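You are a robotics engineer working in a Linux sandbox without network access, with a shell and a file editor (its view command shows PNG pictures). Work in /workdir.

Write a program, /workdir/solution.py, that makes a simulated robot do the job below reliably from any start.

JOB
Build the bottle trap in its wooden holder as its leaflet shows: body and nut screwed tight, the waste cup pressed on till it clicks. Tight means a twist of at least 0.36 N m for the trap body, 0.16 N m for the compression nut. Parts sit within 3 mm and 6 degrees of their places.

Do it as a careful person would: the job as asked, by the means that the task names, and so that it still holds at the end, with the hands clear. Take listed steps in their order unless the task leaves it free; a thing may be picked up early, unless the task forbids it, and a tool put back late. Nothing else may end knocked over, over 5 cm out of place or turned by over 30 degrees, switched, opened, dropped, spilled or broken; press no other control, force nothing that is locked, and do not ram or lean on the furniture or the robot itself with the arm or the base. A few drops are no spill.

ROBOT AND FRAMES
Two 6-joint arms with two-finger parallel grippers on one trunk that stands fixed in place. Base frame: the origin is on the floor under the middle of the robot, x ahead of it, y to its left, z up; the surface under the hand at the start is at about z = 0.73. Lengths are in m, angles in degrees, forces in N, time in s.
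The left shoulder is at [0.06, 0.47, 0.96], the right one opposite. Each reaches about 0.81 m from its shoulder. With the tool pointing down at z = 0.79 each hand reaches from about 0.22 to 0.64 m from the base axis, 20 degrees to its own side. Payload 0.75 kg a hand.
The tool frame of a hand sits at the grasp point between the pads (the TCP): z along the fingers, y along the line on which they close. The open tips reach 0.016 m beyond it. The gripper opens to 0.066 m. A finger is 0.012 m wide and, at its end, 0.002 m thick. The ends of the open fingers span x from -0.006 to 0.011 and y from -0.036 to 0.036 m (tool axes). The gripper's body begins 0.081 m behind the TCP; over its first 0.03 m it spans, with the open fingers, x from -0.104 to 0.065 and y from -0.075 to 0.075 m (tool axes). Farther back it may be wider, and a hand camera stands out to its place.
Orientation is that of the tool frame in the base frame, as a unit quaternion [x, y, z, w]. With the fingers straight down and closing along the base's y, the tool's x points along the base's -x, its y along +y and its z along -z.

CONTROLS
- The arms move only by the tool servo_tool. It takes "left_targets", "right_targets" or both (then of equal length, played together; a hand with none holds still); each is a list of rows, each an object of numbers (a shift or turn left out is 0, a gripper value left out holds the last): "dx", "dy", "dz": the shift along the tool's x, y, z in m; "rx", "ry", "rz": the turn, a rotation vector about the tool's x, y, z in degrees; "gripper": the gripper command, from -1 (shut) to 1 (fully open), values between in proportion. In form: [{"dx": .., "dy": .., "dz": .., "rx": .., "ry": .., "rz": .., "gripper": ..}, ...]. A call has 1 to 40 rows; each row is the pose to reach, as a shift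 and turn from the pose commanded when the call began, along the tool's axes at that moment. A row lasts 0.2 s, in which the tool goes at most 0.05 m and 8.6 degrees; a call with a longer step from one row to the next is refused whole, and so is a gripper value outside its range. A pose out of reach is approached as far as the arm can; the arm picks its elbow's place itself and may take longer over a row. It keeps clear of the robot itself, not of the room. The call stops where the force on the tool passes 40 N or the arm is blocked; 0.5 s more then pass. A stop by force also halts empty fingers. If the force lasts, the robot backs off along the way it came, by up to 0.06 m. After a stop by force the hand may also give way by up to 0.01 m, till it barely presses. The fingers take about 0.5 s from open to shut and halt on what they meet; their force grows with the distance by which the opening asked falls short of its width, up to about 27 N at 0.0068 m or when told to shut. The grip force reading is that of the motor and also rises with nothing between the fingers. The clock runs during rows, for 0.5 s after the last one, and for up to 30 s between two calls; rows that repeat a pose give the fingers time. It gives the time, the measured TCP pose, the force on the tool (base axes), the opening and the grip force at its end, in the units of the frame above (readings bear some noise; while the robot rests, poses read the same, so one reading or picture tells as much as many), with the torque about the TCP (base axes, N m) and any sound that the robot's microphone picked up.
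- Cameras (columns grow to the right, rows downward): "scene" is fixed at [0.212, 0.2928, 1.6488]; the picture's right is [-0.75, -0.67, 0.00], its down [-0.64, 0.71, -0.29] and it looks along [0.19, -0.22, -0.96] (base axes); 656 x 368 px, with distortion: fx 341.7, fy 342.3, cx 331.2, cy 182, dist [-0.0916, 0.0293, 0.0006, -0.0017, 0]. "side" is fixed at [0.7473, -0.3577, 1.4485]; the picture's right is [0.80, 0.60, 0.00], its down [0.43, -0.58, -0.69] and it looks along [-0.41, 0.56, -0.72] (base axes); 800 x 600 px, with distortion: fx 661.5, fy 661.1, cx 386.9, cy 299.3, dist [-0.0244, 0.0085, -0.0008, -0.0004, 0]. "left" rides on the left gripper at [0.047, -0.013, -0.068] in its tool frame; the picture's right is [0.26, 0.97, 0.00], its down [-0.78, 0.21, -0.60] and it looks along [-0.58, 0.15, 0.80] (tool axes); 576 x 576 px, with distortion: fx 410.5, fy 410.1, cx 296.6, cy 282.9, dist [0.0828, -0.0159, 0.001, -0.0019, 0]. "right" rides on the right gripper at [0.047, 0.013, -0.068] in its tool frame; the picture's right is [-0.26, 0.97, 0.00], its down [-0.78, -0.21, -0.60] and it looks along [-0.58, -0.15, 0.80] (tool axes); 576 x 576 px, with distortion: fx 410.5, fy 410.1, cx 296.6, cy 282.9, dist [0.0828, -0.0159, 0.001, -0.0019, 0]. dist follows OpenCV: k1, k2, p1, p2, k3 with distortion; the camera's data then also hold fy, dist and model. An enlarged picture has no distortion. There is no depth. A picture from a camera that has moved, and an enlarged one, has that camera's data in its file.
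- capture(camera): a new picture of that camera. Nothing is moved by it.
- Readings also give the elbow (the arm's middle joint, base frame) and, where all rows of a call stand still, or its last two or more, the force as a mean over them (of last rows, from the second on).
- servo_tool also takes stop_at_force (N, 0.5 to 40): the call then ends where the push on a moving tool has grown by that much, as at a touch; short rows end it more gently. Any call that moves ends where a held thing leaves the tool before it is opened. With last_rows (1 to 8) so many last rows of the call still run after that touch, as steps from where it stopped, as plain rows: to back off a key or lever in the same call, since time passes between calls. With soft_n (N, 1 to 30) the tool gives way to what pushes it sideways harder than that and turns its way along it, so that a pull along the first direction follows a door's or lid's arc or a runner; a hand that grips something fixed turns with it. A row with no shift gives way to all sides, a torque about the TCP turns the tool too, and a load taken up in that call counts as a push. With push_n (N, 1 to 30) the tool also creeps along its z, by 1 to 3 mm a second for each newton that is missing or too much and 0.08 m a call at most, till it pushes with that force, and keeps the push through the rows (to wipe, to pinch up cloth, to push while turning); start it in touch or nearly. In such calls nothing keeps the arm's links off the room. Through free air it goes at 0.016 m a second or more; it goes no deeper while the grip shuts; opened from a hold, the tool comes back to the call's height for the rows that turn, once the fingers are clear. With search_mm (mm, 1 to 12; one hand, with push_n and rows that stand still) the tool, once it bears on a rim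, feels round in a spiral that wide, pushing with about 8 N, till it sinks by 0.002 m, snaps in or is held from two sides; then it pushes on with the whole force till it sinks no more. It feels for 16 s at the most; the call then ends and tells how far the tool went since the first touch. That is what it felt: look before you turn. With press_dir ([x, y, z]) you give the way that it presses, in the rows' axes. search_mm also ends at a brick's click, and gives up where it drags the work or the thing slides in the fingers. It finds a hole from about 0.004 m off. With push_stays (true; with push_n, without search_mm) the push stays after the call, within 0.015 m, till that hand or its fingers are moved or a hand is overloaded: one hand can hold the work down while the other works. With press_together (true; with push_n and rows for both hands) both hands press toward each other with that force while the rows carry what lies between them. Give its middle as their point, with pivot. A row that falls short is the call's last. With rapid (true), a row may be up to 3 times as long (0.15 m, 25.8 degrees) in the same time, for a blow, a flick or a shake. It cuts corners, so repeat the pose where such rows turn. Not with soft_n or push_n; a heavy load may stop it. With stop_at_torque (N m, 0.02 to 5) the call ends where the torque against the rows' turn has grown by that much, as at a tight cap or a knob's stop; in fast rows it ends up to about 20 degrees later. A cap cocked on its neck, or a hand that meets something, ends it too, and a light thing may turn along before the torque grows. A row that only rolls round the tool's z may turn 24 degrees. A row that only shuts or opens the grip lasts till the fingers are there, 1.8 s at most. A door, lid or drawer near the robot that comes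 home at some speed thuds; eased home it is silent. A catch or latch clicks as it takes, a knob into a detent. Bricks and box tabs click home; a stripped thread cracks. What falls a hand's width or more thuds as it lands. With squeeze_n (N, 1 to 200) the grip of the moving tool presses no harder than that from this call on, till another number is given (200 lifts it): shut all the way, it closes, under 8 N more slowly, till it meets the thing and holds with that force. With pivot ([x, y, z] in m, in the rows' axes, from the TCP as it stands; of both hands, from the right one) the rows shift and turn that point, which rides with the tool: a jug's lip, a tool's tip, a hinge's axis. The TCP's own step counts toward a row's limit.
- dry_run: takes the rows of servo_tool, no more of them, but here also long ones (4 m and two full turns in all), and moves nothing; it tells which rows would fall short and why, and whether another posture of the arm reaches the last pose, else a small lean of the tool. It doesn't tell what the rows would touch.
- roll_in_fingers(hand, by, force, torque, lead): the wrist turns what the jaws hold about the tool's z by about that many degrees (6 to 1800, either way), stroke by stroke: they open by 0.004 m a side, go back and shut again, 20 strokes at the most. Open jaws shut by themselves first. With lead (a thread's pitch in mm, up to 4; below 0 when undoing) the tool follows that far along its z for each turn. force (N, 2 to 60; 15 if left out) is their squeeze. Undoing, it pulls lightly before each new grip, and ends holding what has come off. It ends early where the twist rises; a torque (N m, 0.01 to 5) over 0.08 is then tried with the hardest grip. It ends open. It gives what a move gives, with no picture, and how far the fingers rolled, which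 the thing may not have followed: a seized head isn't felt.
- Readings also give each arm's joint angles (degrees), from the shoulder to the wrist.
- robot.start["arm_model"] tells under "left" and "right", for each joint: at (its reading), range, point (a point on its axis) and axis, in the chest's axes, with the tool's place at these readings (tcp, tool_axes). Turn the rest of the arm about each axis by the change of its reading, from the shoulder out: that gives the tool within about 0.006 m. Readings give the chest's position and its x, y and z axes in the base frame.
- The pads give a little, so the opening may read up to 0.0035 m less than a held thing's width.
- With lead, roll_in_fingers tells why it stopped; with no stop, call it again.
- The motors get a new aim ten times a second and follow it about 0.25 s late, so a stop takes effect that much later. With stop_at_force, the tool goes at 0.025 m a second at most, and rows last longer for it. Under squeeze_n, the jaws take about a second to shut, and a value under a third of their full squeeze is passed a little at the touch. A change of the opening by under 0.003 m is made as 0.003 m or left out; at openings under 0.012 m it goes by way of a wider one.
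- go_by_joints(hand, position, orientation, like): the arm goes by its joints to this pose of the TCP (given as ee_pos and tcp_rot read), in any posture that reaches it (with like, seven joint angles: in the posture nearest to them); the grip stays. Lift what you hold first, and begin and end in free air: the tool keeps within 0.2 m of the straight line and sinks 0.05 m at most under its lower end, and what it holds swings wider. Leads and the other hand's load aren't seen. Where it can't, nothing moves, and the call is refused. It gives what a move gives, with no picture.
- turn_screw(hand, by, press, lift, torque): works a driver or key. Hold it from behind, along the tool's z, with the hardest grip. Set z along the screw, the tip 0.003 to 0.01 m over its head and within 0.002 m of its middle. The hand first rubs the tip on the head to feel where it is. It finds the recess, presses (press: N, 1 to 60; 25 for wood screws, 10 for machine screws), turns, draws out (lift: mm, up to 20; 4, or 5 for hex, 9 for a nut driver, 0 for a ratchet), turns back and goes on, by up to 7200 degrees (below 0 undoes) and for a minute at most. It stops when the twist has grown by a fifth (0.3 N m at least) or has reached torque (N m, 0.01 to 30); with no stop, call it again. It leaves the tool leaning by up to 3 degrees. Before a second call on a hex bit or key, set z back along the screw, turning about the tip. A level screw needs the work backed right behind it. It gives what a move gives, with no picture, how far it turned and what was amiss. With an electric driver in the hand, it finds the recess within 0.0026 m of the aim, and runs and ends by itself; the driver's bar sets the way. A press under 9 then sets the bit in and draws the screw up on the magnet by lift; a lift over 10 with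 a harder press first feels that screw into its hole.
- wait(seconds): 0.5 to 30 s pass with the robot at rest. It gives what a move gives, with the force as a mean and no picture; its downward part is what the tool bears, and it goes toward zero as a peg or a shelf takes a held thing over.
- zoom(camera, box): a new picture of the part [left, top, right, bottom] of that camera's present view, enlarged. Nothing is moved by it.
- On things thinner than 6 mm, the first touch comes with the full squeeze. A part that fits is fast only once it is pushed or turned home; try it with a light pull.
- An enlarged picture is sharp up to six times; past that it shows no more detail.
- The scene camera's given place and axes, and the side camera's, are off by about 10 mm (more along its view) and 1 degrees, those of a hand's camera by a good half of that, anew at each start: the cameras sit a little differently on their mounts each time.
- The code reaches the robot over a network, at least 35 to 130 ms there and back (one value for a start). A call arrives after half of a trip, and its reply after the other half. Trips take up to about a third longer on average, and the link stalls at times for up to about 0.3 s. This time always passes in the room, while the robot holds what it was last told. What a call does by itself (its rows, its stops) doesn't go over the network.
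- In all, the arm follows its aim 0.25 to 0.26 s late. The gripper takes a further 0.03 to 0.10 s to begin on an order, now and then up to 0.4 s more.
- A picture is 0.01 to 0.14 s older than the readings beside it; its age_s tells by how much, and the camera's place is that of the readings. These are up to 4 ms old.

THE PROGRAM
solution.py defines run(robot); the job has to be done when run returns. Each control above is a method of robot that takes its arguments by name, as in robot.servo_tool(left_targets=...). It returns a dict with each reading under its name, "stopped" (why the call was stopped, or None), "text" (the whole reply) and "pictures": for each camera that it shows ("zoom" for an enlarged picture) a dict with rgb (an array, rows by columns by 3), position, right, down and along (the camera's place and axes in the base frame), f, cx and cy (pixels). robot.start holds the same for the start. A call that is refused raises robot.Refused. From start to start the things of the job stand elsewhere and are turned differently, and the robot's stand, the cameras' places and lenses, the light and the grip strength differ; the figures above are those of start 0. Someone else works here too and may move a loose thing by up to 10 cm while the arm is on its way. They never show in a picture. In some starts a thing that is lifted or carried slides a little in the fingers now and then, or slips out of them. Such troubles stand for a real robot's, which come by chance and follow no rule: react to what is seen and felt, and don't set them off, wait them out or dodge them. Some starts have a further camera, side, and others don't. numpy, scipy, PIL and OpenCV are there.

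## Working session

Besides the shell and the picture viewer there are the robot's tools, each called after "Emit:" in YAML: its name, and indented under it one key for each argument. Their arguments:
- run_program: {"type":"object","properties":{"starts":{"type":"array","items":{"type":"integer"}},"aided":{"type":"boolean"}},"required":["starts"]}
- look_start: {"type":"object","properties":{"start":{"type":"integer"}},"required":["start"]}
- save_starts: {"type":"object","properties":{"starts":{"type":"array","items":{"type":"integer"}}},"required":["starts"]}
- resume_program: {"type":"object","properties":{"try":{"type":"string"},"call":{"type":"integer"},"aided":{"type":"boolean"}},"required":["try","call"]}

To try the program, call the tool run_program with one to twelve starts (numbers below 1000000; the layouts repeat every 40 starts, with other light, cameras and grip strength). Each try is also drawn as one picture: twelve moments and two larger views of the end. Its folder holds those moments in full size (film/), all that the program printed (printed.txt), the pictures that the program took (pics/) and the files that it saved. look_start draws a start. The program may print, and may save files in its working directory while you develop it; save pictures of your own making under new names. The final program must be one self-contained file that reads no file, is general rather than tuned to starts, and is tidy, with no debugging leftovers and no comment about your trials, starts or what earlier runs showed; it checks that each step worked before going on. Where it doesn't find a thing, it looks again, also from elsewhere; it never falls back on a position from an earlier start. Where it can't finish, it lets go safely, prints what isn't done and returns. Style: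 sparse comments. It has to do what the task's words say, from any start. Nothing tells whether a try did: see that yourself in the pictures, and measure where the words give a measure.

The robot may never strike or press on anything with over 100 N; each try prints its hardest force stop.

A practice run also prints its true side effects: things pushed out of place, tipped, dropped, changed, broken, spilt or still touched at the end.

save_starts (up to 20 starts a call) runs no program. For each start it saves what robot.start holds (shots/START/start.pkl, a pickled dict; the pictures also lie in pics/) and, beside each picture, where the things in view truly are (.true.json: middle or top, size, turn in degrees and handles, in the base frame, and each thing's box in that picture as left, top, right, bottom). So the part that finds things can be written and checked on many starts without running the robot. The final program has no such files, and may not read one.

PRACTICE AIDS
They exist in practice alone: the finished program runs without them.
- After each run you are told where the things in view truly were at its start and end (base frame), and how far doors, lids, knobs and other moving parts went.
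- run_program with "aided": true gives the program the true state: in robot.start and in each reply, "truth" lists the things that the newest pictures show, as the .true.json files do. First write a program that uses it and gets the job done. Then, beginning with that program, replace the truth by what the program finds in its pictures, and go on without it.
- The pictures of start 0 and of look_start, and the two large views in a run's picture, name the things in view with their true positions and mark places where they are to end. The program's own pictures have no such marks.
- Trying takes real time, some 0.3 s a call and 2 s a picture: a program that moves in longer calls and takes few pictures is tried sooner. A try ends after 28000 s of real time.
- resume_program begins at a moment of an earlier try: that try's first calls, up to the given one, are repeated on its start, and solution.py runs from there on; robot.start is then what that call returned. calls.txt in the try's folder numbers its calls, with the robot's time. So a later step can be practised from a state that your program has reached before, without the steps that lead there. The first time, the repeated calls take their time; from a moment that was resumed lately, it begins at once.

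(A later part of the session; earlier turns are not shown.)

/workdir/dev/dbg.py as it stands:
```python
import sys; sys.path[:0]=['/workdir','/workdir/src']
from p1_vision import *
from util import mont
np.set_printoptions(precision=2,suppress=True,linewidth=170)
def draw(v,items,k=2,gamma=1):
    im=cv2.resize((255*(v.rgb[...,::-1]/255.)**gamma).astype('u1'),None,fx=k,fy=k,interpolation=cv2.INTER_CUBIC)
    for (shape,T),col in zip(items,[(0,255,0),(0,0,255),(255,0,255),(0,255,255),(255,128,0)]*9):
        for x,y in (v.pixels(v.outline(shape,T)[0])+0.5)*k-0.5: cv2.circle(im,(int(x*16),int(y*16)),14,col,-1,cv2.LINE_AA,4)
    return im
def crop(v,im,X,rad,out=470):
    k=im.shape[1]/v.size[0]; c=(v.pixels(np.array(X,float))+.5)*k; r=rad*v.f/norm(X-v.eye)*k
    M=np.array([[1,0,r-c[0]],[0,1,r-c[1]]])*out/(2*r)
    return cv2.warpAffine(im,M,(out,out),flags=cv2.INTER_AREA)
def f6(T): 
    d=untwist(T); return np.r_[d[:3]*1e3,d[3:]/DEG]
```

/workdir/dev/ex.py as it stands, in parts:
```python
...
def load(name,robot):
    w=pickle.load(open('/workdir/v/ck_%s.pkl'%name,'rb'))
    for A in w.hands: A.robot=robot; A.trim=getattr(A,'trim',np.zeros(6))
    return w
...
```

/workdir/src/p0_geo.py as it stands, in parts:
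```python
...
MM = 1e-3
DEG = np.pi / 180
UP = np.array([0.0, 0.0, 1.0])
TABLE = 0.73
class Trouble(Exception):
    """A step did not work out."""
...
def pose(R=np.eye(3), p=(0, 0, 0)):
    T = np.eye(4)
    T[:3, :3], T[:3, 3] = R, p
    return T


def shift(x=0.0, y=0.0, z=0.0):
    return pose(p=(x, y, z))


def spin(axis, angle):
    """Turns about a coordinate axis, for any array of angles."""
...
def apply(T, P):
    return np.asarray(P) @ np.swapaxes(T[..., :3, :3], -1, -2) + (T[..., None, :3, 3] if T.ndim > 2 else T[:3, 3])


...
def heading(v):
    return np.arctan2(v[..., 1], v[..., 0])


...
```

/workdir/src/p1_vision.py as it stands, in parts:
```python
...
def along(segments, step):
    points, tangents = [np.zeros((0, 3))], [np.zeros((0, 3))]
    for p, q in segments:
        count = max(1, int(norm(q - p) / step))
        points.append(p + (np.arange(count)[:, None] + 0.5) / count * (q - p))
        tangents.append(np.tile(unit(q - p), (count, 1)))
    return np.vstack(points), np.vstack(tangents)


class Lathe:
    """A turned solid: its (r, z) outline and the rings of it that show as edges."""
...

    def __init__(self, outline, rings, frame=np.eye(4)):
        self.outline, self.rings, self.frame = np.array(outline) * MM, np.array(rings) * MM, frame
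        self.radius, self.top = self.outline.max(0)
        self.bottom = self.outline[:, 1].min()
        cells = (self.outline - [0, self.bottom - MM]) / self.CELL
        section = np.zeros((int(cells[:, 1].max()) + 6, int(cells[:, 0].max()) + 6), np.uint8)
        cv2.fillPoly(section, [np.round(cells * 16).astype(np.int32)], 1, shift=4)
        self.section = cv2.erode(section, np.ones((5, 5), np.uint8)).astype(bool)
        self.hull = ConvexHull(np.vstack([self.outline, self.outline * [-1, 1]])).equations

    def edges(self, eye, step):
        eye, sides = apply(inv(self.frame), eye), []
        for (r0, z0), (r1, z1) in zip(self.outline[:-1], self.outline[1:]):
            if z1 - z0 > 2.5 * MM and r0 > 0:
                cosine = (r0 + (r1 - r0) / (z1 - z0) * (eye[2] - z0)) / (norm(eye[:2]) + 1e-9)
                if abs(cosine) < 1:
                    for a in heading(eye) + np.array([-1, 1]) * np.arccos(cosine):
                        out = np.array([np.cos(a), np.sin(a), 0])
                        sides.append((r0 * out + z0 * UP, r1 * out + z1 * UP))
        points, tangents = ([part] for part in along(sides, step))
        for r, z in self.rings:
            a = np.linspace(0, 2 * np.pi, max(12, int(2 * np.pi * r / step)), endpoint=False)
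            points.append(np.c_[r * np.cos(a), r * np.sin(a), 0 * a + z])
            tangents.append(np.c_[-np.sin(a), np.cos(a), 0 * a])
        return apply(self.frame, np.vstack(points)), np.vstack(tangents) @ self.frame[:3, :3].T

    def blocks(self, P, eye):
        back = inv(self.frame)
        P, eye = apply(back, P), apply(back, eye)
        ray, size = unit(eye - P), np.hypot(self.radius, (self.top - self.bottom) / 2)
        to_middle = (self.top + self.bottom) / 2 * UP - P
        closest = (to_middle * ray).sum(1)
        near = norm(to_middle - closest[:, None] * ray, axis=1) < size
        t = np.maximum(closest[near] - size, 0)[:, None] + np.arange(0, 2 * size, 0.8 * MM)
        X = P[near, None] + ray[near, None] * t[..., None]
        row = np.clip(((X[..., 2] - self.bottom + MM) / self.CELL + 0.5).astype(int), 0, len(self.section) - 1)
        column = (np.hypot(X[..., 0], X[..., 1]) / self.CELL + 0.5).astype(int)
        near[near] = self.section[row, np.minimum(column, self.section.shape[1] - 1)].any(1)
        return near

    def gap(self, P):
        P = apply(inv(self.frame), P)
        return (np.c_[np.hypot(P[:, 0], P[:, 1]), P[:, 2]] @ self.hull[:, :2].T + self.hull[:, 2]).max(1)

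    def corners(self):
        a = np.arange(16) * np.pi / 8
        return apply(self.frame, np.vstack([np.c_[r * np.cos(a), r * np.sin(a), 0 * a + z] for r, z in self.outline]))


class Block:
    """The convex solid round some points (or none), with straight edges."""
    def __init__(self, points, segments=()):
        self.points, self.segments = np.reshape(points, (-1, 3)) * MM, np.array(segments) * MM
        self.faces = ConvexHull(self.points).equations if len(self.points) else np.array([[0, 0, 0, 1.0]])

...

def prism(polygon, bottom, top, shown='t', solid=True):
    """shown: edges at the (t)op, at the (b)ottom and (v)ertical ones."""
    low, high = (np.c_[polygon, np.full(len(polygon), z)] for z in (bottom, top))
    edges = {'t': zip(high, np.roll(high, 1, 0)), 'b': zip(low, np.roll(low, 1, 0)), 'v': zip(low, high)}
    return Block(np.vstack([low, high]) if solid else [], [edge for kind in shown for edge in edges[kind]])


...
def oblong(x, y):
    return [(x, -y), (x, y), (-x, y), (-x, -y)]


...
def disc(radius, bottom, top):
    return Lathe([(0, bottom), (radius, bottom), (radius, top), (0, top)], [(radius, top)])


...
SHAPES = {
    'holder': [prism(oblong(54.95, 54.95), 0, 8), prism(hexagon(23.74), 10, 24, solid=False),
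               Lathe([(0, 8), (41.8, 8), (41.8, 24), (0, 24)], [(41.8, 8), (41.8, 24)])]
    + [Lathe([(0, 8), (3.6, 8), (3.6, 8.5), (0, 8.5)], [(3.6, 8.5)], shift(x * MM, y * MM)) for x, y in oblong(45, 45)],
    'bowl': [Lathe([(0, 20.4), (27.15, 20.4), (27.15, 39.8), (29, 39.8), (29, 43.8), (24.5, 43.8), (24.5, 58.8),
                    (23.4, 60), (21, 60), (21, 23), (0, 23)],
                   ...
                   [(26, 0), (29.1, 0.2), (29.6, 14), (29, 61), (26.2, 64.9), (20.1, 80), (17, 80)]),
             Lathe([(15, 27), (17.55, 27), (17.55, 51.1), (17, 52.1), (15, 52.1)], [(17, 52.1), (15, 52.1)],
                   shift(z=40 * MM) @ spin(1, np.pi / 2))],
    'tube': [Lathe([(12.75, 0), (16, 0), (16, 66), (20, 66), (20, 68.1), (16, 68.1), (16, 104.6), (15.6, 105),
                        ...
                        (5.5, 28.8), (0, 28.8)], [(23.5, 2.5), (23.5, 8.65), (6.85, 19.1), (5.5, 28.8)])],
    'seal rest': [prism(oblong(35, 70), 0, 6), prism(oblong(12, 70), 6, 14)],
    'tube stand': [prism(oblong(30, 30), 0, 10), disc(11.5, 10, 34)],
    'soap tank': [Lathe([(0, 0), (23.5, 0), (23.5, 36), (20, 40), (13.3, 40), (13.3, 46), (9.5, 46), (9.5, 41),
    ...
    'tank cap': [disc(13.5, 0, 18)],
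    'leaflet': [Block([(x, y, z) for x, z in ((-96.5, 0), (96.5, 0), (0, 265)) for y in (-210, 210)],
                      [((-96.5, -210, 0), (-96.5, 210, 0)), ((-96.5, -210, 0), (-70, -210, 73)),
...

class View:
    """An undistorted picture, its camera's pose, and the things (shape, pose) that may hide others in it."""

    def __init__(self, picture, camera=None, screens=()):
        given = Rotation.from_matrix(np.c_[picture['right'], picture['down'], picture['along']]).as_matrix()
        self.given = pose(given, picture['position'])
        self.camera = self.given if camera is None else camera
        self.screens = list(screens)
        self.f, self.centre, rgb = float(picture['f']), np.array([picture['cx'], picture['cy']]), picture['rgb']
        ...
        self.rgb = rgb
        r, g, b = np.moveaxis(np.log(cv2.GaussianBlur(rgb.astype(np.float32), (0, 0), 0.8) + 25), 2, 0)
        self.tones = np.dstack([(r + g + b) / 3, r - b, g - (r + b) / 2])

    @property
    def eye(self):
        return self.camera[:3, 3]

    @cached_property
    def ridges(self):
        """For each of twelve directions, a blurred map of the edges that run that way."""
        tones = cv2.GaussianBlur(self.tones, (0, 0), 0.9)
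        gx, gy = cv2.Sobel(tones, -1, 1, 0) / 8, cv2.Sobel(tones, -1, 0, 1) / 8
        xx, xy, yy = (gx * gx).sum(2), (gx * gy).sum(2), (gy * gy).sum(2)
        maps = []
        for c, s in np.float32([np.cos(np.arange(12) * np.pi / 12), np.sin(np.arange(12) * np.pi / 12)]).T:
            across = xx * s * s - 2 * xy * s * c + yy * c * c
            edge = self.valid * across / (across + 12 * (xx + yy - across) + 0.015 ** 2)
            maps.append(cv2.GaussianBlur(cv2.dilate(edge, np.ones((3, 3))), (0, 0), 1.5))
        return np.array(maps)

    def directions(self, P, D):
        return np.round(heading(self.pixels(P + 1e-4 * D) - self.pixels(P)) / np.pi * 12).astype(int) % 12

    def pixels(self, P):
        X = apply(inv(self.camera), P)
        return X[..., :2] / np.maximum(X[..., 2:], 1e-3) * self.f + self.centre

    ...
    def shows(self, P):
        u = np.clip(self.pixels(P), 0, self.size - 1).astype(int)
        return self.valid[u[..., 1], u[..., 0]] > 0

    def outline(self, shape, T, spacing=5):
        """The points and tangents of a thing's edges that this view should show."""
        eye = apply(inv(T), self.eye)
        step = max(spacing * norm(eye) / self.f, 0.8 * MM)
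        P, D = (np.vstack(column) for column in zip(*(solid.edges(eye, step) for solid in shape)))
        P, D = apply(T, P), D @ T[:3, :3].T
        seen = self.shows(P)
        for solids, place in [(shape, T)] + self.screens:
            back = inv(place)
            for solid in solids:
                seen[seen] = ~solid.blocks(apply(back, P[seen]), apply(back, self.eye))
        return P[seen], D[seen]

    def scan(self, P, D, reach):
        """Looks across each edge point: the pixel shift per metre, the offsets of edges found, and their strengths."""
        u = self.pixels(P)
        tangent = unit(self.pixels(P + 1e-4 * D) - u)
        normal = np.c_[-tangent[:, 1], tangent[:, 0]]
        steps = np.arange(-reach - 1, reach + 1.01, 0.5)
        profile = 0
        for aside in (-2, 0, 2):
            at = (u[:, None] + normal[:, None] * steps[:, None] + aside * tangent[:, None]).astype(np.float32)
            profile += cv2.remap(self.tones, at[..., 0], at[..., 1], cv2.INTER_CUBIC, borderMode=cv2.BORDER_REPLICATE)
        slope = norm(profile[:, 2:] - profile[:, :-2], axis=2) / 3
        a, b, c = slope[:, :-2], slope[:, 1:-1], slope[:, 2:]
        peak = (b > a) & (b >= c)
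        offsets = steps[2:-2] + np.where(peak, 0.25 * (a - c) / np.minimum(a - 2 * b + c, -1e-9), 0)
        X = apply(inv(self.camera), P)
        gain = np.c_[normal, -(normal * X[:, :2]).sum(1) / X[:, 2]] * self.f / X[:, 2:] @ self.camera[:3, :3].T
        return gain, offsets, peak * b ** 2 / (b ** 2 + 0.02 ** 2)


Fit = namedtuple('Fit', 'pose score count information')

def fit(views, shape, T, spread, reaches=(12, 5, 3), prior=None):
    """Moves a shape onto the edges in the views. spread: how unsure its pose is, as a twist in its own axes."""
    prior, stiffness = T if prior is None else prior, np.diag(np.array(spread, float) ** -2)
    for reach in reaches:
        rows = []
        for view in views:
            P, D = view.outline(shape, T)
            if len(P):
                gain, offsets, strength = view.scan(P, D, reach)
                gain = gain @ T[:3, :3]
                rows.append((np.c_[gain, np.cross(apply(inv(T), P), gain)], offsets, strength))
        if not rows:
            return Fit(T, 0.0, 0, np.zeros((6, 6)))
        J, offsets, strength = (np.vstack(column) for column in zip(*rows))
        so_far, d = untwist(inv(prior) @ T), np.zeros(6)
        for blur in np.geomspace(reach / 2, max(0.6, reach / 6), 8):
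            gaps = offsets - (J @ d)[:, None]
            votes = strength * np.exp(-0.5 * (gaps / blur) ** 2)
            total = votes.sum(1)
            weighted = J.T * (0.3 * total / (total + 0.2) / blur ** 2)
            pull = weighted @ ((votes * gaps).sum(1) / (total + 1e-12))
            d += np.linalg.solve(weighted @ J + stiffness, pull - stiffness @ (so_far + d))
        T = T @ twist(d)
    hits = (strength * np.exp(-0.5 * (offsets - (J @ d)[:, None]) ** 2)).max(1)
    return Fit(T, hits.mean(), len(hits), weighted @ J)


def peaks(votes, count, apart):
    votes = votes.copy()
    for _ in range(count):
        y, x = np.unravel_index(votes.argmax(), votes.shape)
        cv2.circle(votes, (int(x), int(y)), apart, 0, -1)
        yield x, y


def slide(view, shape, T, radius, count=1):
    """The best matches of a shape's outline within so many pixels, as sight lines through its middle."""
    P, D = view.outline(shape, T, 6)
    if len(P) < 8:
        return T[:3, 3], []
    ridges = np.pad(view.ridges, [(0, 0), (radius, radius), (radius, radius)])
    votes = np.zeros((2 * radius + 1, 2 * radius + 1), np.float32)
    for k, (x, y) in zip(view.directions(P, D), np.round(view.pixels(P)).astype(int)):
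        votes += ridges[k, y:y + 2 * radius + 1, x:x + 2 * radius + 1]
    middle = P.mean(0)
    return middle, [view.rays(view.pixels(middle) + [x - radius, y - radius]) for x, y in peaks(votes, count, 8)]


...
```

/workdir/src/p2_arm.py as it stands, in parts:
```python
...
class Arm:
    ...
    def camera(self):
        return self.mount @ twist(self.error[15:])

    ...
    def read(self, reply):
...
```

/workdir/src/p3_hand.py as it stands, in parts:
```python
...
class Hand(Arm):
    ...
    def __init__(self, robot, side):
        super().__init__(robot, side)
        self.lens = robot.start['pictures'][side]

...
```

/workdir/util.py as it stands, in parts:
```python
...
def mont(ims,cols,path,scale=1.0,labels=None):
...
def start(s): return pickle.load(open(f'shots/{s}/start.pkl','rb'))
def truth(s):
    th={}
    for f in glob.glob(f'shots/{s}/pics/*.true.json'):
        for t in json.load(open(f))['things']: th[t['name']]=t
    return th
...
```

View /workdir/v/a.png

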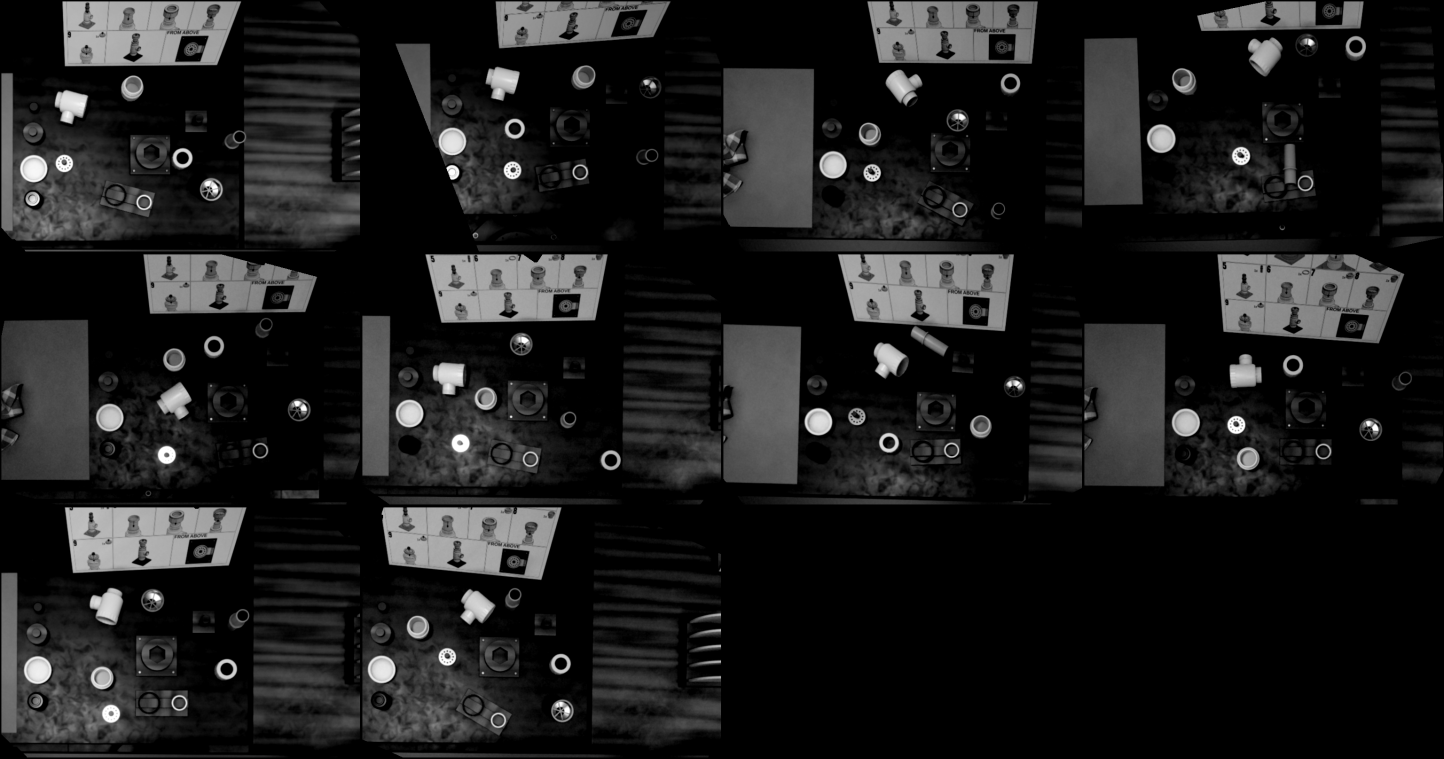

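```bash
cd /workdir; python - <<'E'
s=open('src/p1_vision.py').read()
# Lathe loses its frame; Moved carries one for any solid
s=s.replace('''    def __init__(self, outline, rings, frame=np.eye(4)):
        self.outline, self.rings, self.frame = np.array(outline) * MM, np.array(rings) * MM, frame''','''    def __init__(self, outline, rings):
        self.outline, self.rings = np.array(outline) * MM, np.array(rings) * MM''')
s=s.replace("        eye, sides = apply(inv(self.frame), eye), []\n","        sides = []\n")
s=s.replace("        return apply(self.frame, np.vstack(points)), np.vstack(tangents) @ self.frame[:3, :3].T\n","        return np.vstack(points), np.vstack(tangents)\n")
s=s.replace('''        back = inv(self.frame)
        P, eye = apply(back, P), apply(back, eye)
        ray, size''','''        ray, size''')
s=s.replace("        P = apply(inv(self.frame), P)\n","")
s=s.replace("        return apply(self.frame, np.vstack([np.c_[r * np.cos(a), r * np.sin(a), 0 * a + z] for r, z in self.outline]))","        return np.vstack([np.c_[r * np.cos(a), r * np.sin(a), 0 * a + z] for r, z in self.outline])")
s=s.replace('''def prism(polygon''','''class Moved:
    """A solid in another place."""

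    def __init__(self, solid, frame):
        self.solid, self.frame, self.back = solid, frame, inv(frame)

    def edges(self, eye, step):
        P, D = self.solid.edges(apply(self.back, eye), step)
        return apply(self.frame, P), D @ self.frame[:3, :3].T

    def blocks(self, P, eye):
        return self.solid.blocks(apply(self.back, P), apply(self.back, eye))

    def gap(self, P):
        return self.solid.gap(apply(self.back, P))

    def corners(self):
        return apply(self.frame, self.solid.corners())


def prism(polygon''')
s=s.replace('''    + [Lathe([(0, 8), (3.6, 8), (3.6, 8.5), (0, 8.5)], [(3.6, 8.5)], shift(x * MM, y * MM)) for x, y in oblong(45, 45)],''','''    + [Moved(disc(3.6, 8, 8.5), shift(x * MM, y * MM)) for x, y in oblong(45, 45)],''')
s=s.replace('''             Lathe([(15, 27), (17.55, 27), (17.55, 51.1), (17, 52.1), (15, 52.1)], [(17, 52.1), (15, 52.1)],
                   shift(z=40 * MM)''','''             Moved(Lathe([(15, 27), (17.55, 27), (17.55, 51.1), (17, 52.1), (15, 52.1)], [(17, 52.1), (15, 52.1)]),
                   shift(z=40 * MM)''')
s=s.replace("        self.faces = ConvexHull(self.points).equations if len(self.points) else np.array([[0, 0, 0, 1.0]])","        self.faces = np.unique(ConvexHull(self.points).equations.round(7) if len(points) else [[0, 0, 0, 1.0]], axis=0)")
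old=s[s.index("    'leaflet': [Block"):s.index("class View:")]
s=s.replace(old,'''    'leaflet': [Block([(x, y, z) for x, z in ((0, 0), (193, 0), (96.5, 265)) for y in (-212, 212)])],
}
CORNERS = {name: np.vstack([solid.corners() for solid in shape]) for name, shape in SHAPES.items()}
MIDDLE = {name: (P.min(0) + P.max(0)) / 2 for name, P in CORNERS.items()}
RADIUS = {name: norm(P - MIDDLE[name], axis=1).max() for name, P in CORNERS.items()}


# ------------------------------------------------------------------ vision

''')
old=s[s.index("    def outline(self, shape"):s.index("    def scan(")]
s=s.replace(old,'''    def open_to(self, P, things):
        seen = np.ones(len(P), bool)
        for shape, place in things:
            back = inv(place)
            for solid in shape:
                seen[seen] = ~solid.blocks(apply(back, P[seen]), apply(back, self.eye))
        return seen

    def outline(self, shape, T, spacing=5):
        """Points and tangents of the edges of a thing that this view shows, and their share of those facing it."""
        eye = apply(inv(T), self.eye)
        step = max(spacing * norm(eye) / self.f, 0.8 * MM)
        P, D = (np.vstack(column) for column in zip(*(solid.edges(eye, step) for solid in shape)))
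        P, D = apply(T, P), D @ T[:3, :3].T
        facing = self.open_to(P, [(shape, T)])
        seen = facing & self.shows(P)
        seen[seen] = self.open_to(P[seen], self.screens)
        return P[seen], D[seen], seen.sum() / max(facing.sum(), 1)

''')
s=s.replace("Fit = namedtuple('Fit', 'pose score count information')","Fit = namedtuple('Fit', 'pose score count share information')")
s=s.replace("            P, D = view.outline(shape, T)\n","            P, D, share = view.outline(shape, T)\n")
s=s.replace("return Fit(T, 0.0, 0, np.zeros((6, 6)))","return Fit(T, 0.0, 0, 0.0, np.zeros((6, 6)))")
s=s.replace("return Fit(T, hits.mean(), len(hits), weighted @ J)","return Fit(T, hits.mean(), len(hits), share, weighted @ J)")
s=s.replace("    P, D = view.outline(shape, T, 6)\n","    P, D, _ = view.outline(shape, T, 6)\n")
open('src/p1_vision.py','w').write(s)
E
cat > src/p4_survey.py <<'E'
from p3_hand import *


# ------------------------------------------------------------------ survey

CORNER, EXTENT = np.array([0.86, 0.5]), np.array([0.7, 1.0])
SUPPORTS = ('holder', 'seal rest', 'tube stand')


def lying(height, roll=0, slope=0):
    return shift(z=height * MM) @ spin(1, np.pi / 2 - slope * DEG) @ spin(2, roll * DEG)


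# The ways in which a thing may rest on the table, each with the turn after which it looks the same.
RESTS = dict({name: [(np.eye(4), 0)] for name in SHAPES}, **{
    'holder': [(np.eye(4), 180)], 'seal rest': [(np.eye(4), 180)], 'tube stand': [(np.eye(4), 90)],
    'body': [(np.eye(4), 360), (lying(29.5, 77), 360), (lying(29.5, -77), 360)],
    'tube': [(np.eye(4), 0), (lying(16, 0, 3.5), 360)]})


def from_above(views, cell):
    """Joins views from one point into one that looks straight down."""
    def lens(view):
        return np.array([[view.f, 0, view.centre[0]], [0, view.f, view.centre[1]], [0, 0, 1]]) @ view.camera[:3, :3].T

    eye, (rows, columns) = views[0].eye, (EXTENT / cell).astype(int)
    cy, cx = (CORNER - eye[:2]) / cell
    plan = dict(position=eye, right=[0, -1, 0], down=[-1, 0, 0], along=[0, 0, -1], f=(eye[2] - TABLE) / cell,
                cx=cx, cy=cy)
    flat, canvas = View(dict(plan, rgb=np.zeros((1, 1, 3), np.uint8))), np.zeros((rows, columns, 4), np.uint8)
    for view in views:
        rgb = cv2.GaussianBlur(view.rgb, (0, 0), max(0.1, 0.4 * (view.f / flat.f - 1)))
        tile = cv2.warpPerspective(np.dstack([rgb, view.valid]), lens(flat) @ inv(lens(view)), (columns, rows))
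        canvas = np.where(tile[..., 3:] > 0, tile, canvas)
    return View(dict(plan, rgb=canvas[..., :3].copy(), valid=canvas[..., 3].copy()), screens=views[0].screens)


def ballot(view, shape, T, cell):
    """For each place of a thing on the table, the share of its level edges that a view from above shows."""
    eye = apply(inv(T), UP)
    P, D = (np.vstack(column) for column in zip(*(solid.edges(eye, 6 * MM) for solid in shape)))
    keep = np.abs(D @ T[2, :3]) < 0.5
    for solid in shape:
        keep &= ~solid.blocks(P, eye)
    P, D = apply(shift(*CORNER, TABLE) @ T, P[keep]), D[keep] @ T[:3, :3].T * [1, 1, 0]
    size, votes = tuple((EXTENT[::-1] / cell).astype(int)), 0
    for k, (x, y), z in zip(view.directions(P, D), view.pixels(P), P[:, 2]):
        scale = cell * view.f / (view.eye[2] - z)
        votes += cv2.warpAffine(view.ridges[k], np.array([[scale, 0, x], [0, scale, y]]), size,
                                flags=cv2.WARP_INVERSE_MAP | cv2.INTER_NEAREST)
    return votes / len(P)


def loose_spread(T, rise=4 * MM):
    """How unsure the pose of a resting thing is, in its own axes."""
    upward = np.abs(T[2, :3]) > 0.7
    return np.r_[np.where(upward, rise, 6 * MM), np.where(upward, 0.15, 0.004 if upward[2] else 0.08)]


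def merit(found):
    return found.score * min(1, found.share / 0.7)


def candidates(coarse, fine, name, rise=6 * MM, cell=2.5 * MM):
    """The best matches of a thing anywhere on the table."""
    poses = [spin(2, a * DEG) @ shift(*-apply(T, MIDDLE[name])[:2]) @ T
             for T, period in RESTS[name] for a in (range(-period // 2, period // 2, 10) or [0])]
    votes = np.array([ballot(coarse, SHAPES[name], T, cell) for T in poses])
    found = []
    for x, y in peaks(votes.max(0), 6, 8):
        low = np.maximum([y - 4, x - 4], 0)
        near = votes[:, low[0]:y + 5, low[1]:x + 5]
        for k in np.argsort(-near.max((1, 2)))[:1 + len(poses) // 16]:
            T = shift(*CORNER - cell * (low + np.unravel_index(near[k].argmax(), near[k].shape)), TABLE) @ poses[k]
            found.append(fit([fine], SHAPES[name], T, loose_spread(T, rise), (8, 4, 3)))
    return sorted(found, key=merit, reverse=True)


def find_leaflet(view):
    """The foot of the leaflet is a long straight step from dark wood to pale card."""
    cell, tones = (view.eye[2] - TABLE) / view.f, view.tones[..., 0] - view.tones[..., 1]
    pale = np.clip((tones - np.median(tones[view.valid > 0])) / 0.5, 0, 1) * view.valid
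    before = cv2.dilate(np.maximum(pale, 1.0 - view.valid), np.ones((12, 1)), anchor=(0, 0))
    foot, half = np.roll(pale, 1, 0) - np.roll(before, -1, 0), int(0.21 / cell)
    best = 0.3, None
    for yaw in np.arange(-15, 15.1, 0.5) * DEG:
        line, across = np.zeros((101, 2 * half + 1), np.float32), np.arange(-half, half + 1)
        line[np.round(50 - across * np.tan(yaw)).astype(int), half + across] = 1 / len(across)
        _, strength, _, (x, y) = cv2.minMaxLoc(cv2.filter2D(foot, -1, line, borderType=cv2.BORDER_CONSTANT))
        if strength > best[0]:
            best = strength, shift(*CORNER - cell * np.array([y, x]), TABLE) @ spin(2, yaw)
    return best[1]


class World:
    """Where the things are. Its frame is the scene camera's, set right by the holder; the arms are fitted to it."""

    def __init__(self, robot):
        self.robot, self.things, self.fixed = robot, {}, ['holder']
        self.lens = robot.start['pictures']['scene']
        self.camera = View(self.lens).given

    def screens(self, but=None):
        return [(SHAPES[name], self.things[name]) for name in self.fixed[1:] if name != but]

    def overview(self):
        """Enlarged pictures from the scene camera that together cover the table."""
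        view = View(self.lens, self.camera)
        middle = self.things.get('holder', np.eye(4))[1, 3]
        x, y = np.mgrid[0.2:0.76:0.02, -0.34 if self.things else -0.46:0.38 if self.things else 0.46:0.02]
        u = np.clip(view.pixels(np.c_[x.ravel(), y.ravel() + middle, 0 * x.ravel() + TABLE]), 0, view.size)
        box = view.size / np.clip((view.eye[2] - TABLE) / view.f / (0.6 * MM), 1, 6)
        columns, rows = (np.linspace(low, high - size, int((high - low) / size / 0.97) + 1)
                         for low, high, size in zip(u.min(0), u.max(0), box))
        return [self.robot.zoom(camera='scene', box=np.r_[a, b, [a, b] + box].tolist())['pictures']['zoom']
                for a in columns for b in rows if ((u > [a, b]) & (u < [a, b] + box)).all(1).sum() > 3]

    def survey(self):
        pictures = self.overview()
        if 'holder' not in self.things:
            views = [View(picture, self.camera) for picture in pictures]
            fine = from_above(views, 0.6 * MM)
            found = candidates(from_above(views, 1.3 * MM), fine, 'holder', 30 * MM)[0]
            found = fit([fine], SHAPES['holder'], found.pose, [0.03] * 3 + [0.012, 0.012, 0.05], (6, 4, 3))
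            if merit(found) < 0.55:
                raise Trouble('the holder is not to be seen')
            place = found.pose[:3, 3] + self.camera[:3, 2] * (TABLE - found.pose[2, 3]) / self.camera[2, 2]
            self.things['holder'] = shift(*place) @ spin(2, heading(found.pose[:3, 0]))
            self.camera = self.things['holder'] @ inv(found.pose) @ self.camera
        return self.take_in([View(picture, self.camera, self.screens()) for picture in pictures])

    def take_in(self, views):
        """Places the loose things that the views show, and returns their names."""
        fine, coarse = from_above(views, 0.6 * MM), from_above(views, 1.3 * MM)
        if 'leaflet' not in self.things and find_leaflet(coarse) is not None:
            self.things['leaflet'] = find_leaflet(coarse)
        matches, seen = [], {}
        for name in SHAPES.keys() - {'leaflet', *self.fixed}:
            T = self.things.get(name)
            found = [] if T is None else [fit([fine], SHAPES[name], T, loose_spread(T), (8, 4, 3))]
            if not found or merit(found[0]) < 0.68:
                found += candidates(coarse, fine, name)
            matches += [(name, match) for match in found if merit(match) > 0.5]
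        for name, found in sorted(matches, key=lambda match: -merit(match[1])):
            middle = apply(found.pose, MIDDLE[name])
            rivals = dict(seen, **{other: self.things[other] for other in ('leaflet', 'holder') if other in self.things})
            if name not in seen and all(other == 'seal rest' or name == 'seal rest' or self.gap(middle[None], other, T) > 0
                                        for other, T in rivals.items()):
                seen[name] = found.pose
        for name in sorted(seen, key=lambda name: name not in SUPPORTS):
            self.things[name] = self.grounded(name, seen[name], fine.eye)
        return set(seen)

    def grounded(self, name, T, eye):
        """Moves a pose along the sight line until the thing rests on the table or on what lies under it."""
        sight = eye - apply(T, MIDDLE[name])
        T = shift(*sight / sight[2] * (TABLE - apply(T, CORNERS[name])[:, 2].min())) @ T
        under = [] if name in SUPPORTS else [other for other in SUPPORTS if other in self.things]
        for _ in range(28):
            if all(self.gap(apply(T, CORNERS[name] * [0.8, 0.8, 1]), other).min() > -0.1 * MM for other in under):
                break
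            T = shift(*sight / sight[2] * 0.5 * MM) @ T
        return T

    def gap(self, P, name, T=None):
        P = apply(inv(self.things[name] if T is None else T), P)
        return np.min([solid.gap(P) for solid in SHAPES[name][:3]], 0)
E
cat > t2.py <<'E'
import sys,pickle,time; sys.path[:0]=['/workdir/dev','/workdir/src']
from p4_survey import *
from dbg import *
from util import truth
N={'bowl':'trap bowl','body':'trap body','tube':'inlet tube','nut':'compression nut','cup':'waste cup','strainer':'basket strainer','leaflet':'trap leaflet'}
ims=[]
class R: pass
for s in eval(sys.argv[1]):
    out,r,st=pickle.load(open(f'runs/033_start{s}/tiles.pkl','rb')); pics=[z for b,z in out]
    R.start=st; w=World(R); w.overview=lambda:pics
    t=time.time(); seen=w.survey(); t1=time.time()-t;  w.survey(); t2=time.time()-t-t1
    th=truth(s); th.update({t['name']:t for t in r['truth']})
    d={n:apply(T,MIDDLE[n])-th[N.get(n,n)]['centre'] for n,T in w.things.items() if N.get(n,n) in th}
    m=np.median(list(d.values()),0)
    print(s,'%.1f %.1f'%(t1,t2),'missing',set(SHAPES)-set(w.things),'off',m*1e3,'yaw %.1f'%(heading(w.things['holder'][:3,0])/DEG),{n:np.round((x-m)*1e3).tolist() for n,x in d.items() if norm(x-m)>.005})
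    pickle.dump(w.things,open(f'v/things{s}.pkl','wb'))
    fine=from_above([View(p,w.camera) for p in pics],.6*MM); im=draw(fine,[(SHAPES[n],T) for n,T in w.things.items() if n!='leaflet'],1)
    cv2.polylines(im,[fine.pixels(apply(w.things['leaflet'],[[0,-.21,0],[0,.21,0]])).astype('i4')],False,(0,0,255),2)
    y=int(fine.pixels(w.things['holder'][:3,3])[0]); ims.append(im[170:1100,max(0,y-640):y+520])
mont(ims[:4],2,'v/a.png',.62)
E
python t2.py "[3,6,1,7,0,2,4,5,8,9]"
```

```text
3 9.6 3.9 missing {'body'} off [34.35  6.34  0.06] yaw 1.2 {'drip dish': [-6.0, 0.0, -0.0], 'tank cap': [-7.0, 3.0, -0.0], 'nut': [5.0, 4.0, 0.0], 'bristle head': [-6.0, 2.0, 1.0], 'soap tank': [-7.0, -4.0, -0.0]}
6 7.6 2.1 missing {'body'} off [-16.45  16.81   0.05] yaw -1.2 {'drip dish': [6.0, 1.0, 0.0], 'tank cap': [6.0, -4.0, -0.0], 'tube': [-1.0, -5.0, 3.0], 'bristle head': [7.0, -1.0, 1.0], 'soap tank': [5.0, -0.0, 0.0]}
1 8.7 2.7 missing {'body'} off [ 22.6  -15.67   0.14] yaw 0.2 {}
7 7.8 3.2 missing {'body'} off [-7.24 -4.61  0.07] yaw -0.2 {}
0 9.0 3.8 missing {'body'} off [-3.81 -3.23  0.11] yaw 0.1 {}
2 9.8 3.3 missing {'body'} off [  0.72 -21.53   0.09] yaw -0.7 {'tank cap': [-287.0, -453.0, -0.0]}
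4 9.8 3.7 missing {'body'} off [ 10.37 -17.74   0.11] yaw 0.3 {'tank cap': [78.0, -421.0, -0.0]}
5 9.8 3.3 missing {'body'} off [16.04 -0.15  0.09] yaw -0.6 {'tank cap': [-180.0, -434.0, -0.0]}
8 9.5 3.1 missing {'body'} off [  9.59 -20.62   0.1 ] yaw -0.2 {'leaflet': [4.0, -7.0, -1.0]}
9 8.0 2.7 missing {'body'} off [ 6.35 29.34  0.14] yaw -0.6 {'bowl': [-204.0, -146.0, 14.0]}
```

View /workdir/v/a.png

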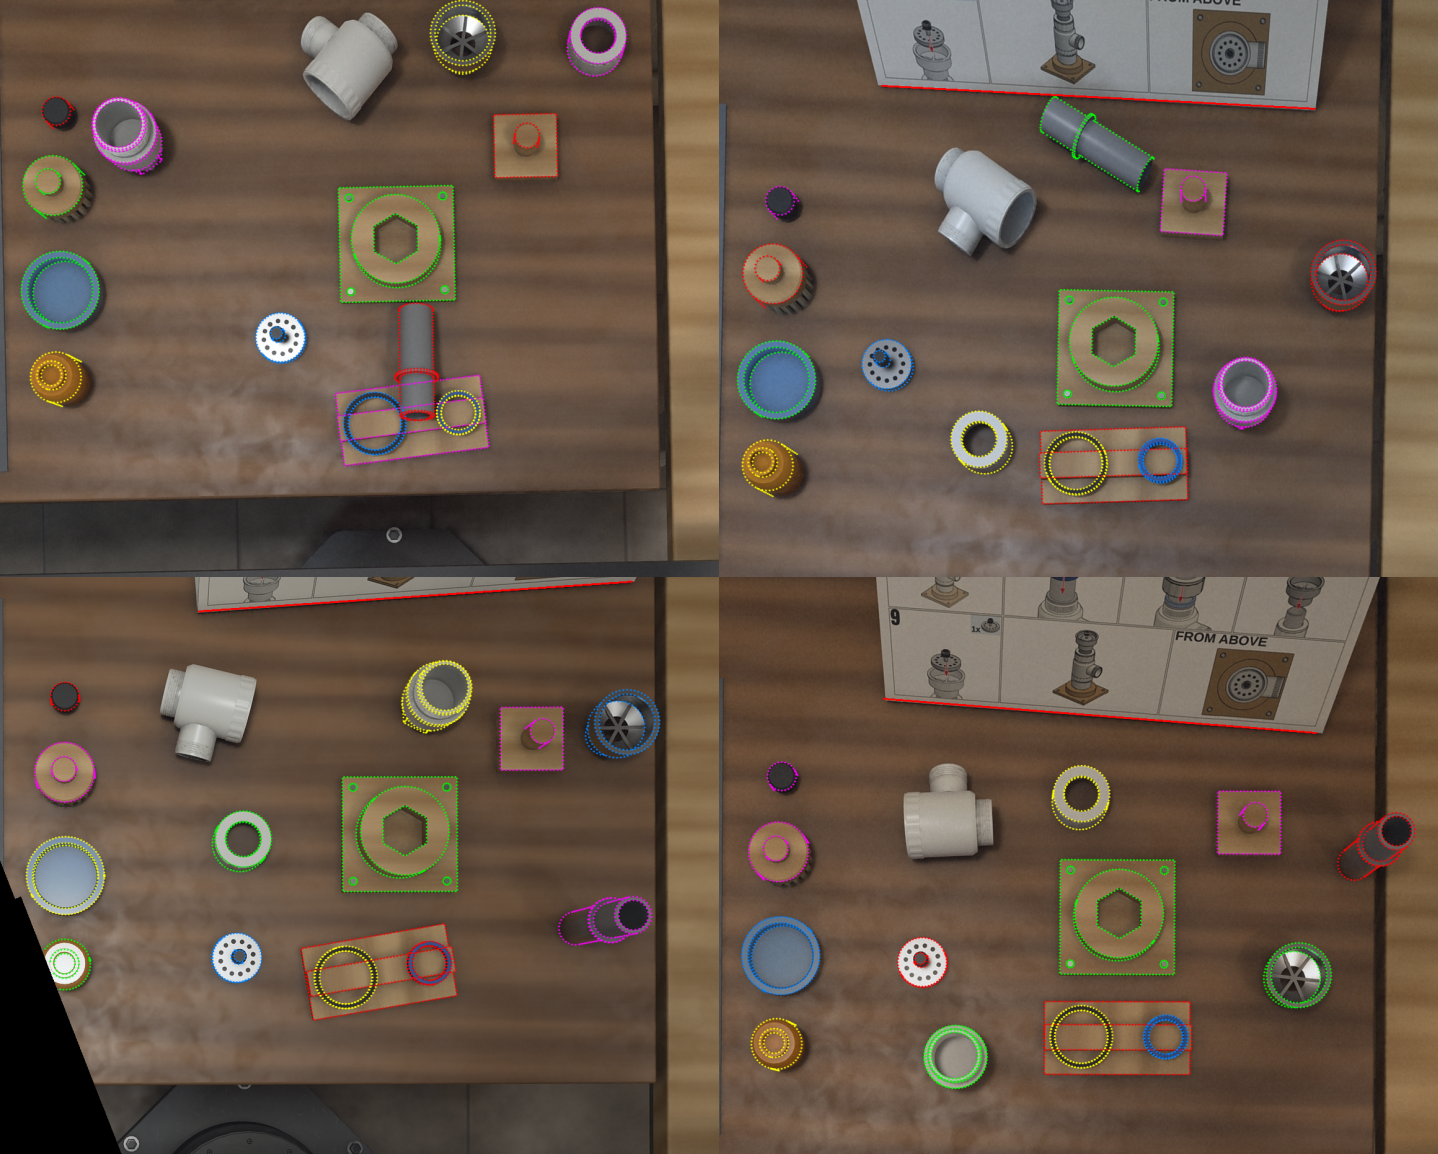

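```bash
cd /workdir; cat > t4.py <<'E'
import sys,pickle,time; sys.path[:0]=['/workdir/dev','/workdir/src']
import p4_survey
from p4_survey import *
from dbg import *
from util import truth
RESTS['body']=RESTS['body'][1:]
N={'bowl':'trap bowl','body':'trap body','tube':'inlet tube','nut':'compression nut','cup':'waste cup','strainer':'basket strainer','leaflet':'trap leaflet'}
SK={'bowl':(22.5,60),'bowl seal':(27.3,4),'body':(20,45),'tube':(14.3,104),'tube seal':(18.4,6),'nut':(21,24),'cup':(28,39),'strainer':(3,28.8),'tank cap':(8,18),'drip dish':(34,16),'soap tank':(18,40),'bristle head':(20,28),'tube stand':(24,10),'seal rest':(8,14)}
class R: pass
o={n:[] for n in SK}
for s in range(10):
    out,r,st=pickle.load(open(f'runs/033_start{s}/tiles.pkl','rb')); pics=[z for b,z in out]
    R.start=st; w=World(R); w.overview=lambda:pics; w.take_in=lambda v:v; views=w.survey()
    fine,coarse=from_above(views,.6*MM),from_above(views,1.3*MM); th=truth(s); th.update({t['name']:t for t in r['truth']})
    med=np.median(coarse.tones[coarse.valid>0],0)
    for n,(rr,z) in SK.items():
        if N.get(n,n) not in th: continue
        c=candidates(coarse,fine,n); good=[f for f in c if norm((apply(f.pose,MIDDLE[n])-th[N.get(n,n)]['centre'])[:2])<.05]
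        bad=[f for f in c if not any(f is g for g in good)]
        if not good: print(s,n,'none'); continue
        a=np.arange(24)*np.pi/12; u=fine.pixels(apply(good[0].pose,np.c_[rr*np.cos(a),rr*np.sin(a),0*a+z]*MM)).round().astype(int)
        o[n].append(np.r_[merit(good[0]),merit(bad[0]) if bad else 0,(np.median(fine.tones[u[:,1],u[:,0]],0)-med)[:2]])
for n,x in o.items(): x=np.array(x); print('%-13s'%n,'true',x[:,0].min().round(2),x[:,0].max().round(2),'false',x[:,1].max().round(2),'L',x[:,2].min().round(2),x[:,2].max().round(2),'C',x[:,3].min().round(2),x[:,3].max().round(2))
E
python t4.py
```

```text
bowl          true 0.7 0.87 false 0.75 L 0.52 0.73 C -0.37 -0.27
bowl seal     true 0.91 0.98 false 0.77 L -0.47 -0.39 C -0.39 -0.32
body          true 0.67 0.82 false 0.56 L 0.48 0.62 C -0.36 -0.26
tube          true 0.77 0.87 false 0.76 L -0.04 0.2 C -0.4 -0.28
tube seal     true 0.82 0.97 false 0.64 L -0.04 0.03 C -1.14 -0.99
nut           true 0.84 0.9 false 0.69 L 0.48 0.67 C -0.36 -0.25
cup           true 0.86 0.94 false 0.81 L -0.08 0.28 C -0.37 -0.25
strainer      true 0.85 0.95 false 0.64 L -0.22 0.27 C -0.39 -0.27
tank cap      true 0.76 0.92 false 0.97 L -0.36 -0.25 C -0.39 -0.32
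drip dish     true 0.88 0.9 false 0.57 L 0.27 0.53 C -0.78 -0.53
soap tank     true 0.63 0.92 false 0.71 L 0.02 0.85 C -0.34 0.81
bristle head  true 0.8 0.89 false 0.78 L 0.24 0.32 C 0.04 0.15
tube stand    true 0.83 0.91 false 0.58 L 0.11 0.19 C 0.07 0.15
seal rest     true 0.82 0.93 false 0.57 L 0.05 0.26 C -0.31 0.1
```

```bash
cd /workdir; python - <<'E'
s=open('src/p4_survey.py').read()
s=s.replace('''

def from_above(''','''

# A circle (radius, height) on each thing, and how much lighter and how much redder than the table it is there.
WHITE, GREY, BLACK = ((0.3, 2), (-0.55, -0.12)), ((-0.35, 0.45), (-0.55, -0.12)), ((-2, -0.1), (-0.55, -0.15))
BLUE, WOOD = ((-0.5, 1), (-2, -0.45)), ((0, 0.6), (-0.05, 0.4))
SKINS = {'bowl': (22.5, 60, WHITE), 'bowl seal': (27.3, 4, BLACK), 'body': (20, 45, WHITE), 'tube': (14.3, 104, GREY),
         'tube seal': (18.4, 6, BLUE), 'nut': (21, 24, WHITE), 'cup': (28, 39, GREY), 'strainer': (3, 28.8, GREY),
         'tank cap': (8, 18, BLACK), 'drip dish': (34, 16, BLUE), 'bristle head': (20, 28, WOOD),
         'tube stand': (24, 10, WOOD)}


def from_above(''',1)
old=s[s.index("def merit("):s.index("def find_leaflet")]
s=s.replace(old,'''def merit(view, name, found):
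    """How well a match agrees with a view from above, in its edges and in its colour."""
    score = found.score * min(1, found.share / 0.7)
    if name not in SKINS:
        return score
    (radius, z, limits), a = SKINS[name], np.arange(24) * np.pi / 12
    u = view.pixels(apply(found.pose, np.c_[radius * np.cos(a), radius * np.sin(a), 0 * a + z] * MM))
    x, y = np.clip(u, 0, view.size - 1).round().astype(int).T
    tone = np.median(view.tones[y, x], 0) - view.backdrop
    return score * (1 if all(low < value < high for value, (low, high) in zip(tone, limits)) else 0.65)


def candidates(coarse, fine, name, rise=6 * MM, cell=2.5 * MM):
    """Matches of a thing anywhere on the table."""
    for rest, period in RESTS[name]:
        poses = [spin(2, a * DEG) @ shift(*-apply(rest, MIDDLE[name])[:2]) @ rest
                 for a in range(-period // 2, period // 2, 10) or [0]]
        votes = np.array([ballot(coarse, SHAPES[name], T, cell) for T in poses])
        for x, y in peaks(votes.max(0), 4 if period else 10, 6):
            low = np.maximum([y - 4, x - 4], 0)
            near = votes[:, low[0]:y + 5, low[1]:x + 5]
            for k in np.argsort(-near.max((1, 2)))[:1 + len(poses) // 12]:
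                cells = low + np.unravel_index(near[k].argmax(), near[k].shape)
                T = shift(*CORNER - cell * cells, TABLE) @ poses[k]
                yield fit([fine], SHAPES[name], T, loose_spread(T, rise), (8, 4, 3))


''')
s=s.replace("np.clip((tones - np.median(tones[view.valid > 0])) / 0.5, 0, 1)","np.clip((tones - view.backdrop[0] + view.backdrop[1]) / 0.5, 0, 1)")
s=s.replace('''            found = candidates(from_above(views, 1.3 * MM), fine, 'holder', 30 * MM)[0]
''','''            found = max(candidates(from_above(views, 1.3 * MM), fine, 'holder', 30 * MM),
                        key=lambda found: merit(fine, 'holder', found))
''').replace("if merit(found) < 0.55:","if merit(fine, 'holder', found) < 0.55:")
old=s[s.index("        matches, seen = [], {}"):s.index("        for name in sorted(seen, key=")]
s=s.replace(old,'''        matches, seen = [], {}
        for name in [name for name in SHAPES if name not in self.fixed + ['leaflet']]:
            T = self.things.get(name)
            found = [] if T is None else [fit([fine], SHAPES[name], T, loose_spread(T), (8, 4, 3))]
            if not found or merit(fine, name, found[0]) < 0.66:
                found += candidates(coarse, fine, name)
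            matches += [(merit(fine, name, match), name, match.pose) for match in found]
        taken = np.zeros_like(fine.valid)
        for score, name, T in sorted(matches, key=lambda match: -match[0]):
            middle = apply(T, MIDDLE[name])
            x, y = np.clip(fine.pixels(middle), 0, fine.size - 1).astype(int)
            barred = any(self.gap(middle[None], other) < 0 for other in ('leaflet', 'holder') if other in self.things)
            if score > 0.54 and name not in seen and not barred and (name in SUPPORTS or not taken[y, x]):
                seen[name] = T
                if name not in SUPPORTS:
                    cv2.fillConvexPoly(taken, cv2.convexHull(fine.pixels(apply(T, CORNERS[name])).astype(np.int32)), 1)
''')
s=s.replace('''    def gap(self, P, name, T=None):
        P = apply(inv(self.things[name] if T is None else T), P)''','''    def gap(self, P, name):
        P = apply(inv(self.things[name]), P)''')
open('src/p4_survey.py','w').write(s)
s=open('src/p1_vision.py').read()
s=s.replace('''    def directions(self''','''    @cached_property
    def backdrop(self):
        return np.median(self.tones[::4, ::4][self.valid[::4, ::4] > 0], 0)

    def directions(self''')
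open('src/p1_vision.py','w').write(s)
E
python t2.py "[3,6,1,7,0,2,4,5,8,9]"
```

```text
3 8.4 0.8 missing set() off [33.98  7.23  0.06] yaw 1.2 {'drip dish': [-6.0, -1.0, -0.0], 'tank cap': [-6.0, 2.0, -0.0], 'nut': [5.0, 3.0, 0.0], 'bristle head': [-5.0, 1.0, 1.0], 'soap tank': [-7.0, -5.0, -0.0]}
6 8.7 0.7 missing set() off [-15.52  16.74   0.09] yaw -1.2 {'drip dish': [6.0, 1.0, 0.0], 'cup': [-5.0, -3.0, 0.0], 'tank cap': [5.0, -4.0, -0.0], 'tube': [-2.0, -5.0, 3.0], 'bristle head': [6.0, -1.0, 1.0]}
1 9.0 0.6 missing set() off [ 22.45 -15.64   0.19] yaw 0.2 {}
7 8.4 0.6 missing set() off [-7.21 -4.68  0.08] yaw -0.2 {}
0 9.9 0.7 missing set() off [-3.74 -3.15  0.15] yaw 0.1 {}
2 9.5 1.3 missing {'tube'} off [  1.   -22.18   0.09] yaw -0.7 {'tank cap': [-287.0, -453.0, -0.0]}
4 9.0 0.6 missing set() off [ 10.2  -17.69   0.15] yaw 0.3 {}
5 9.9 1.4 missing {'tube'} off [16.76 -0.21  0.09] yaw -0.6 {'tank cap': [-181.0, -434.0, -0.0]}
8 9.2 0.7 missing set() off [  9.74 -20.64   0.12] yaw -0.2 {'leaflet': [4.0, -7.0, -1.0]}
9 9.4 0.6 missing set() off [ 7.46 29.28  0.12] yaw -0.6 {}
```

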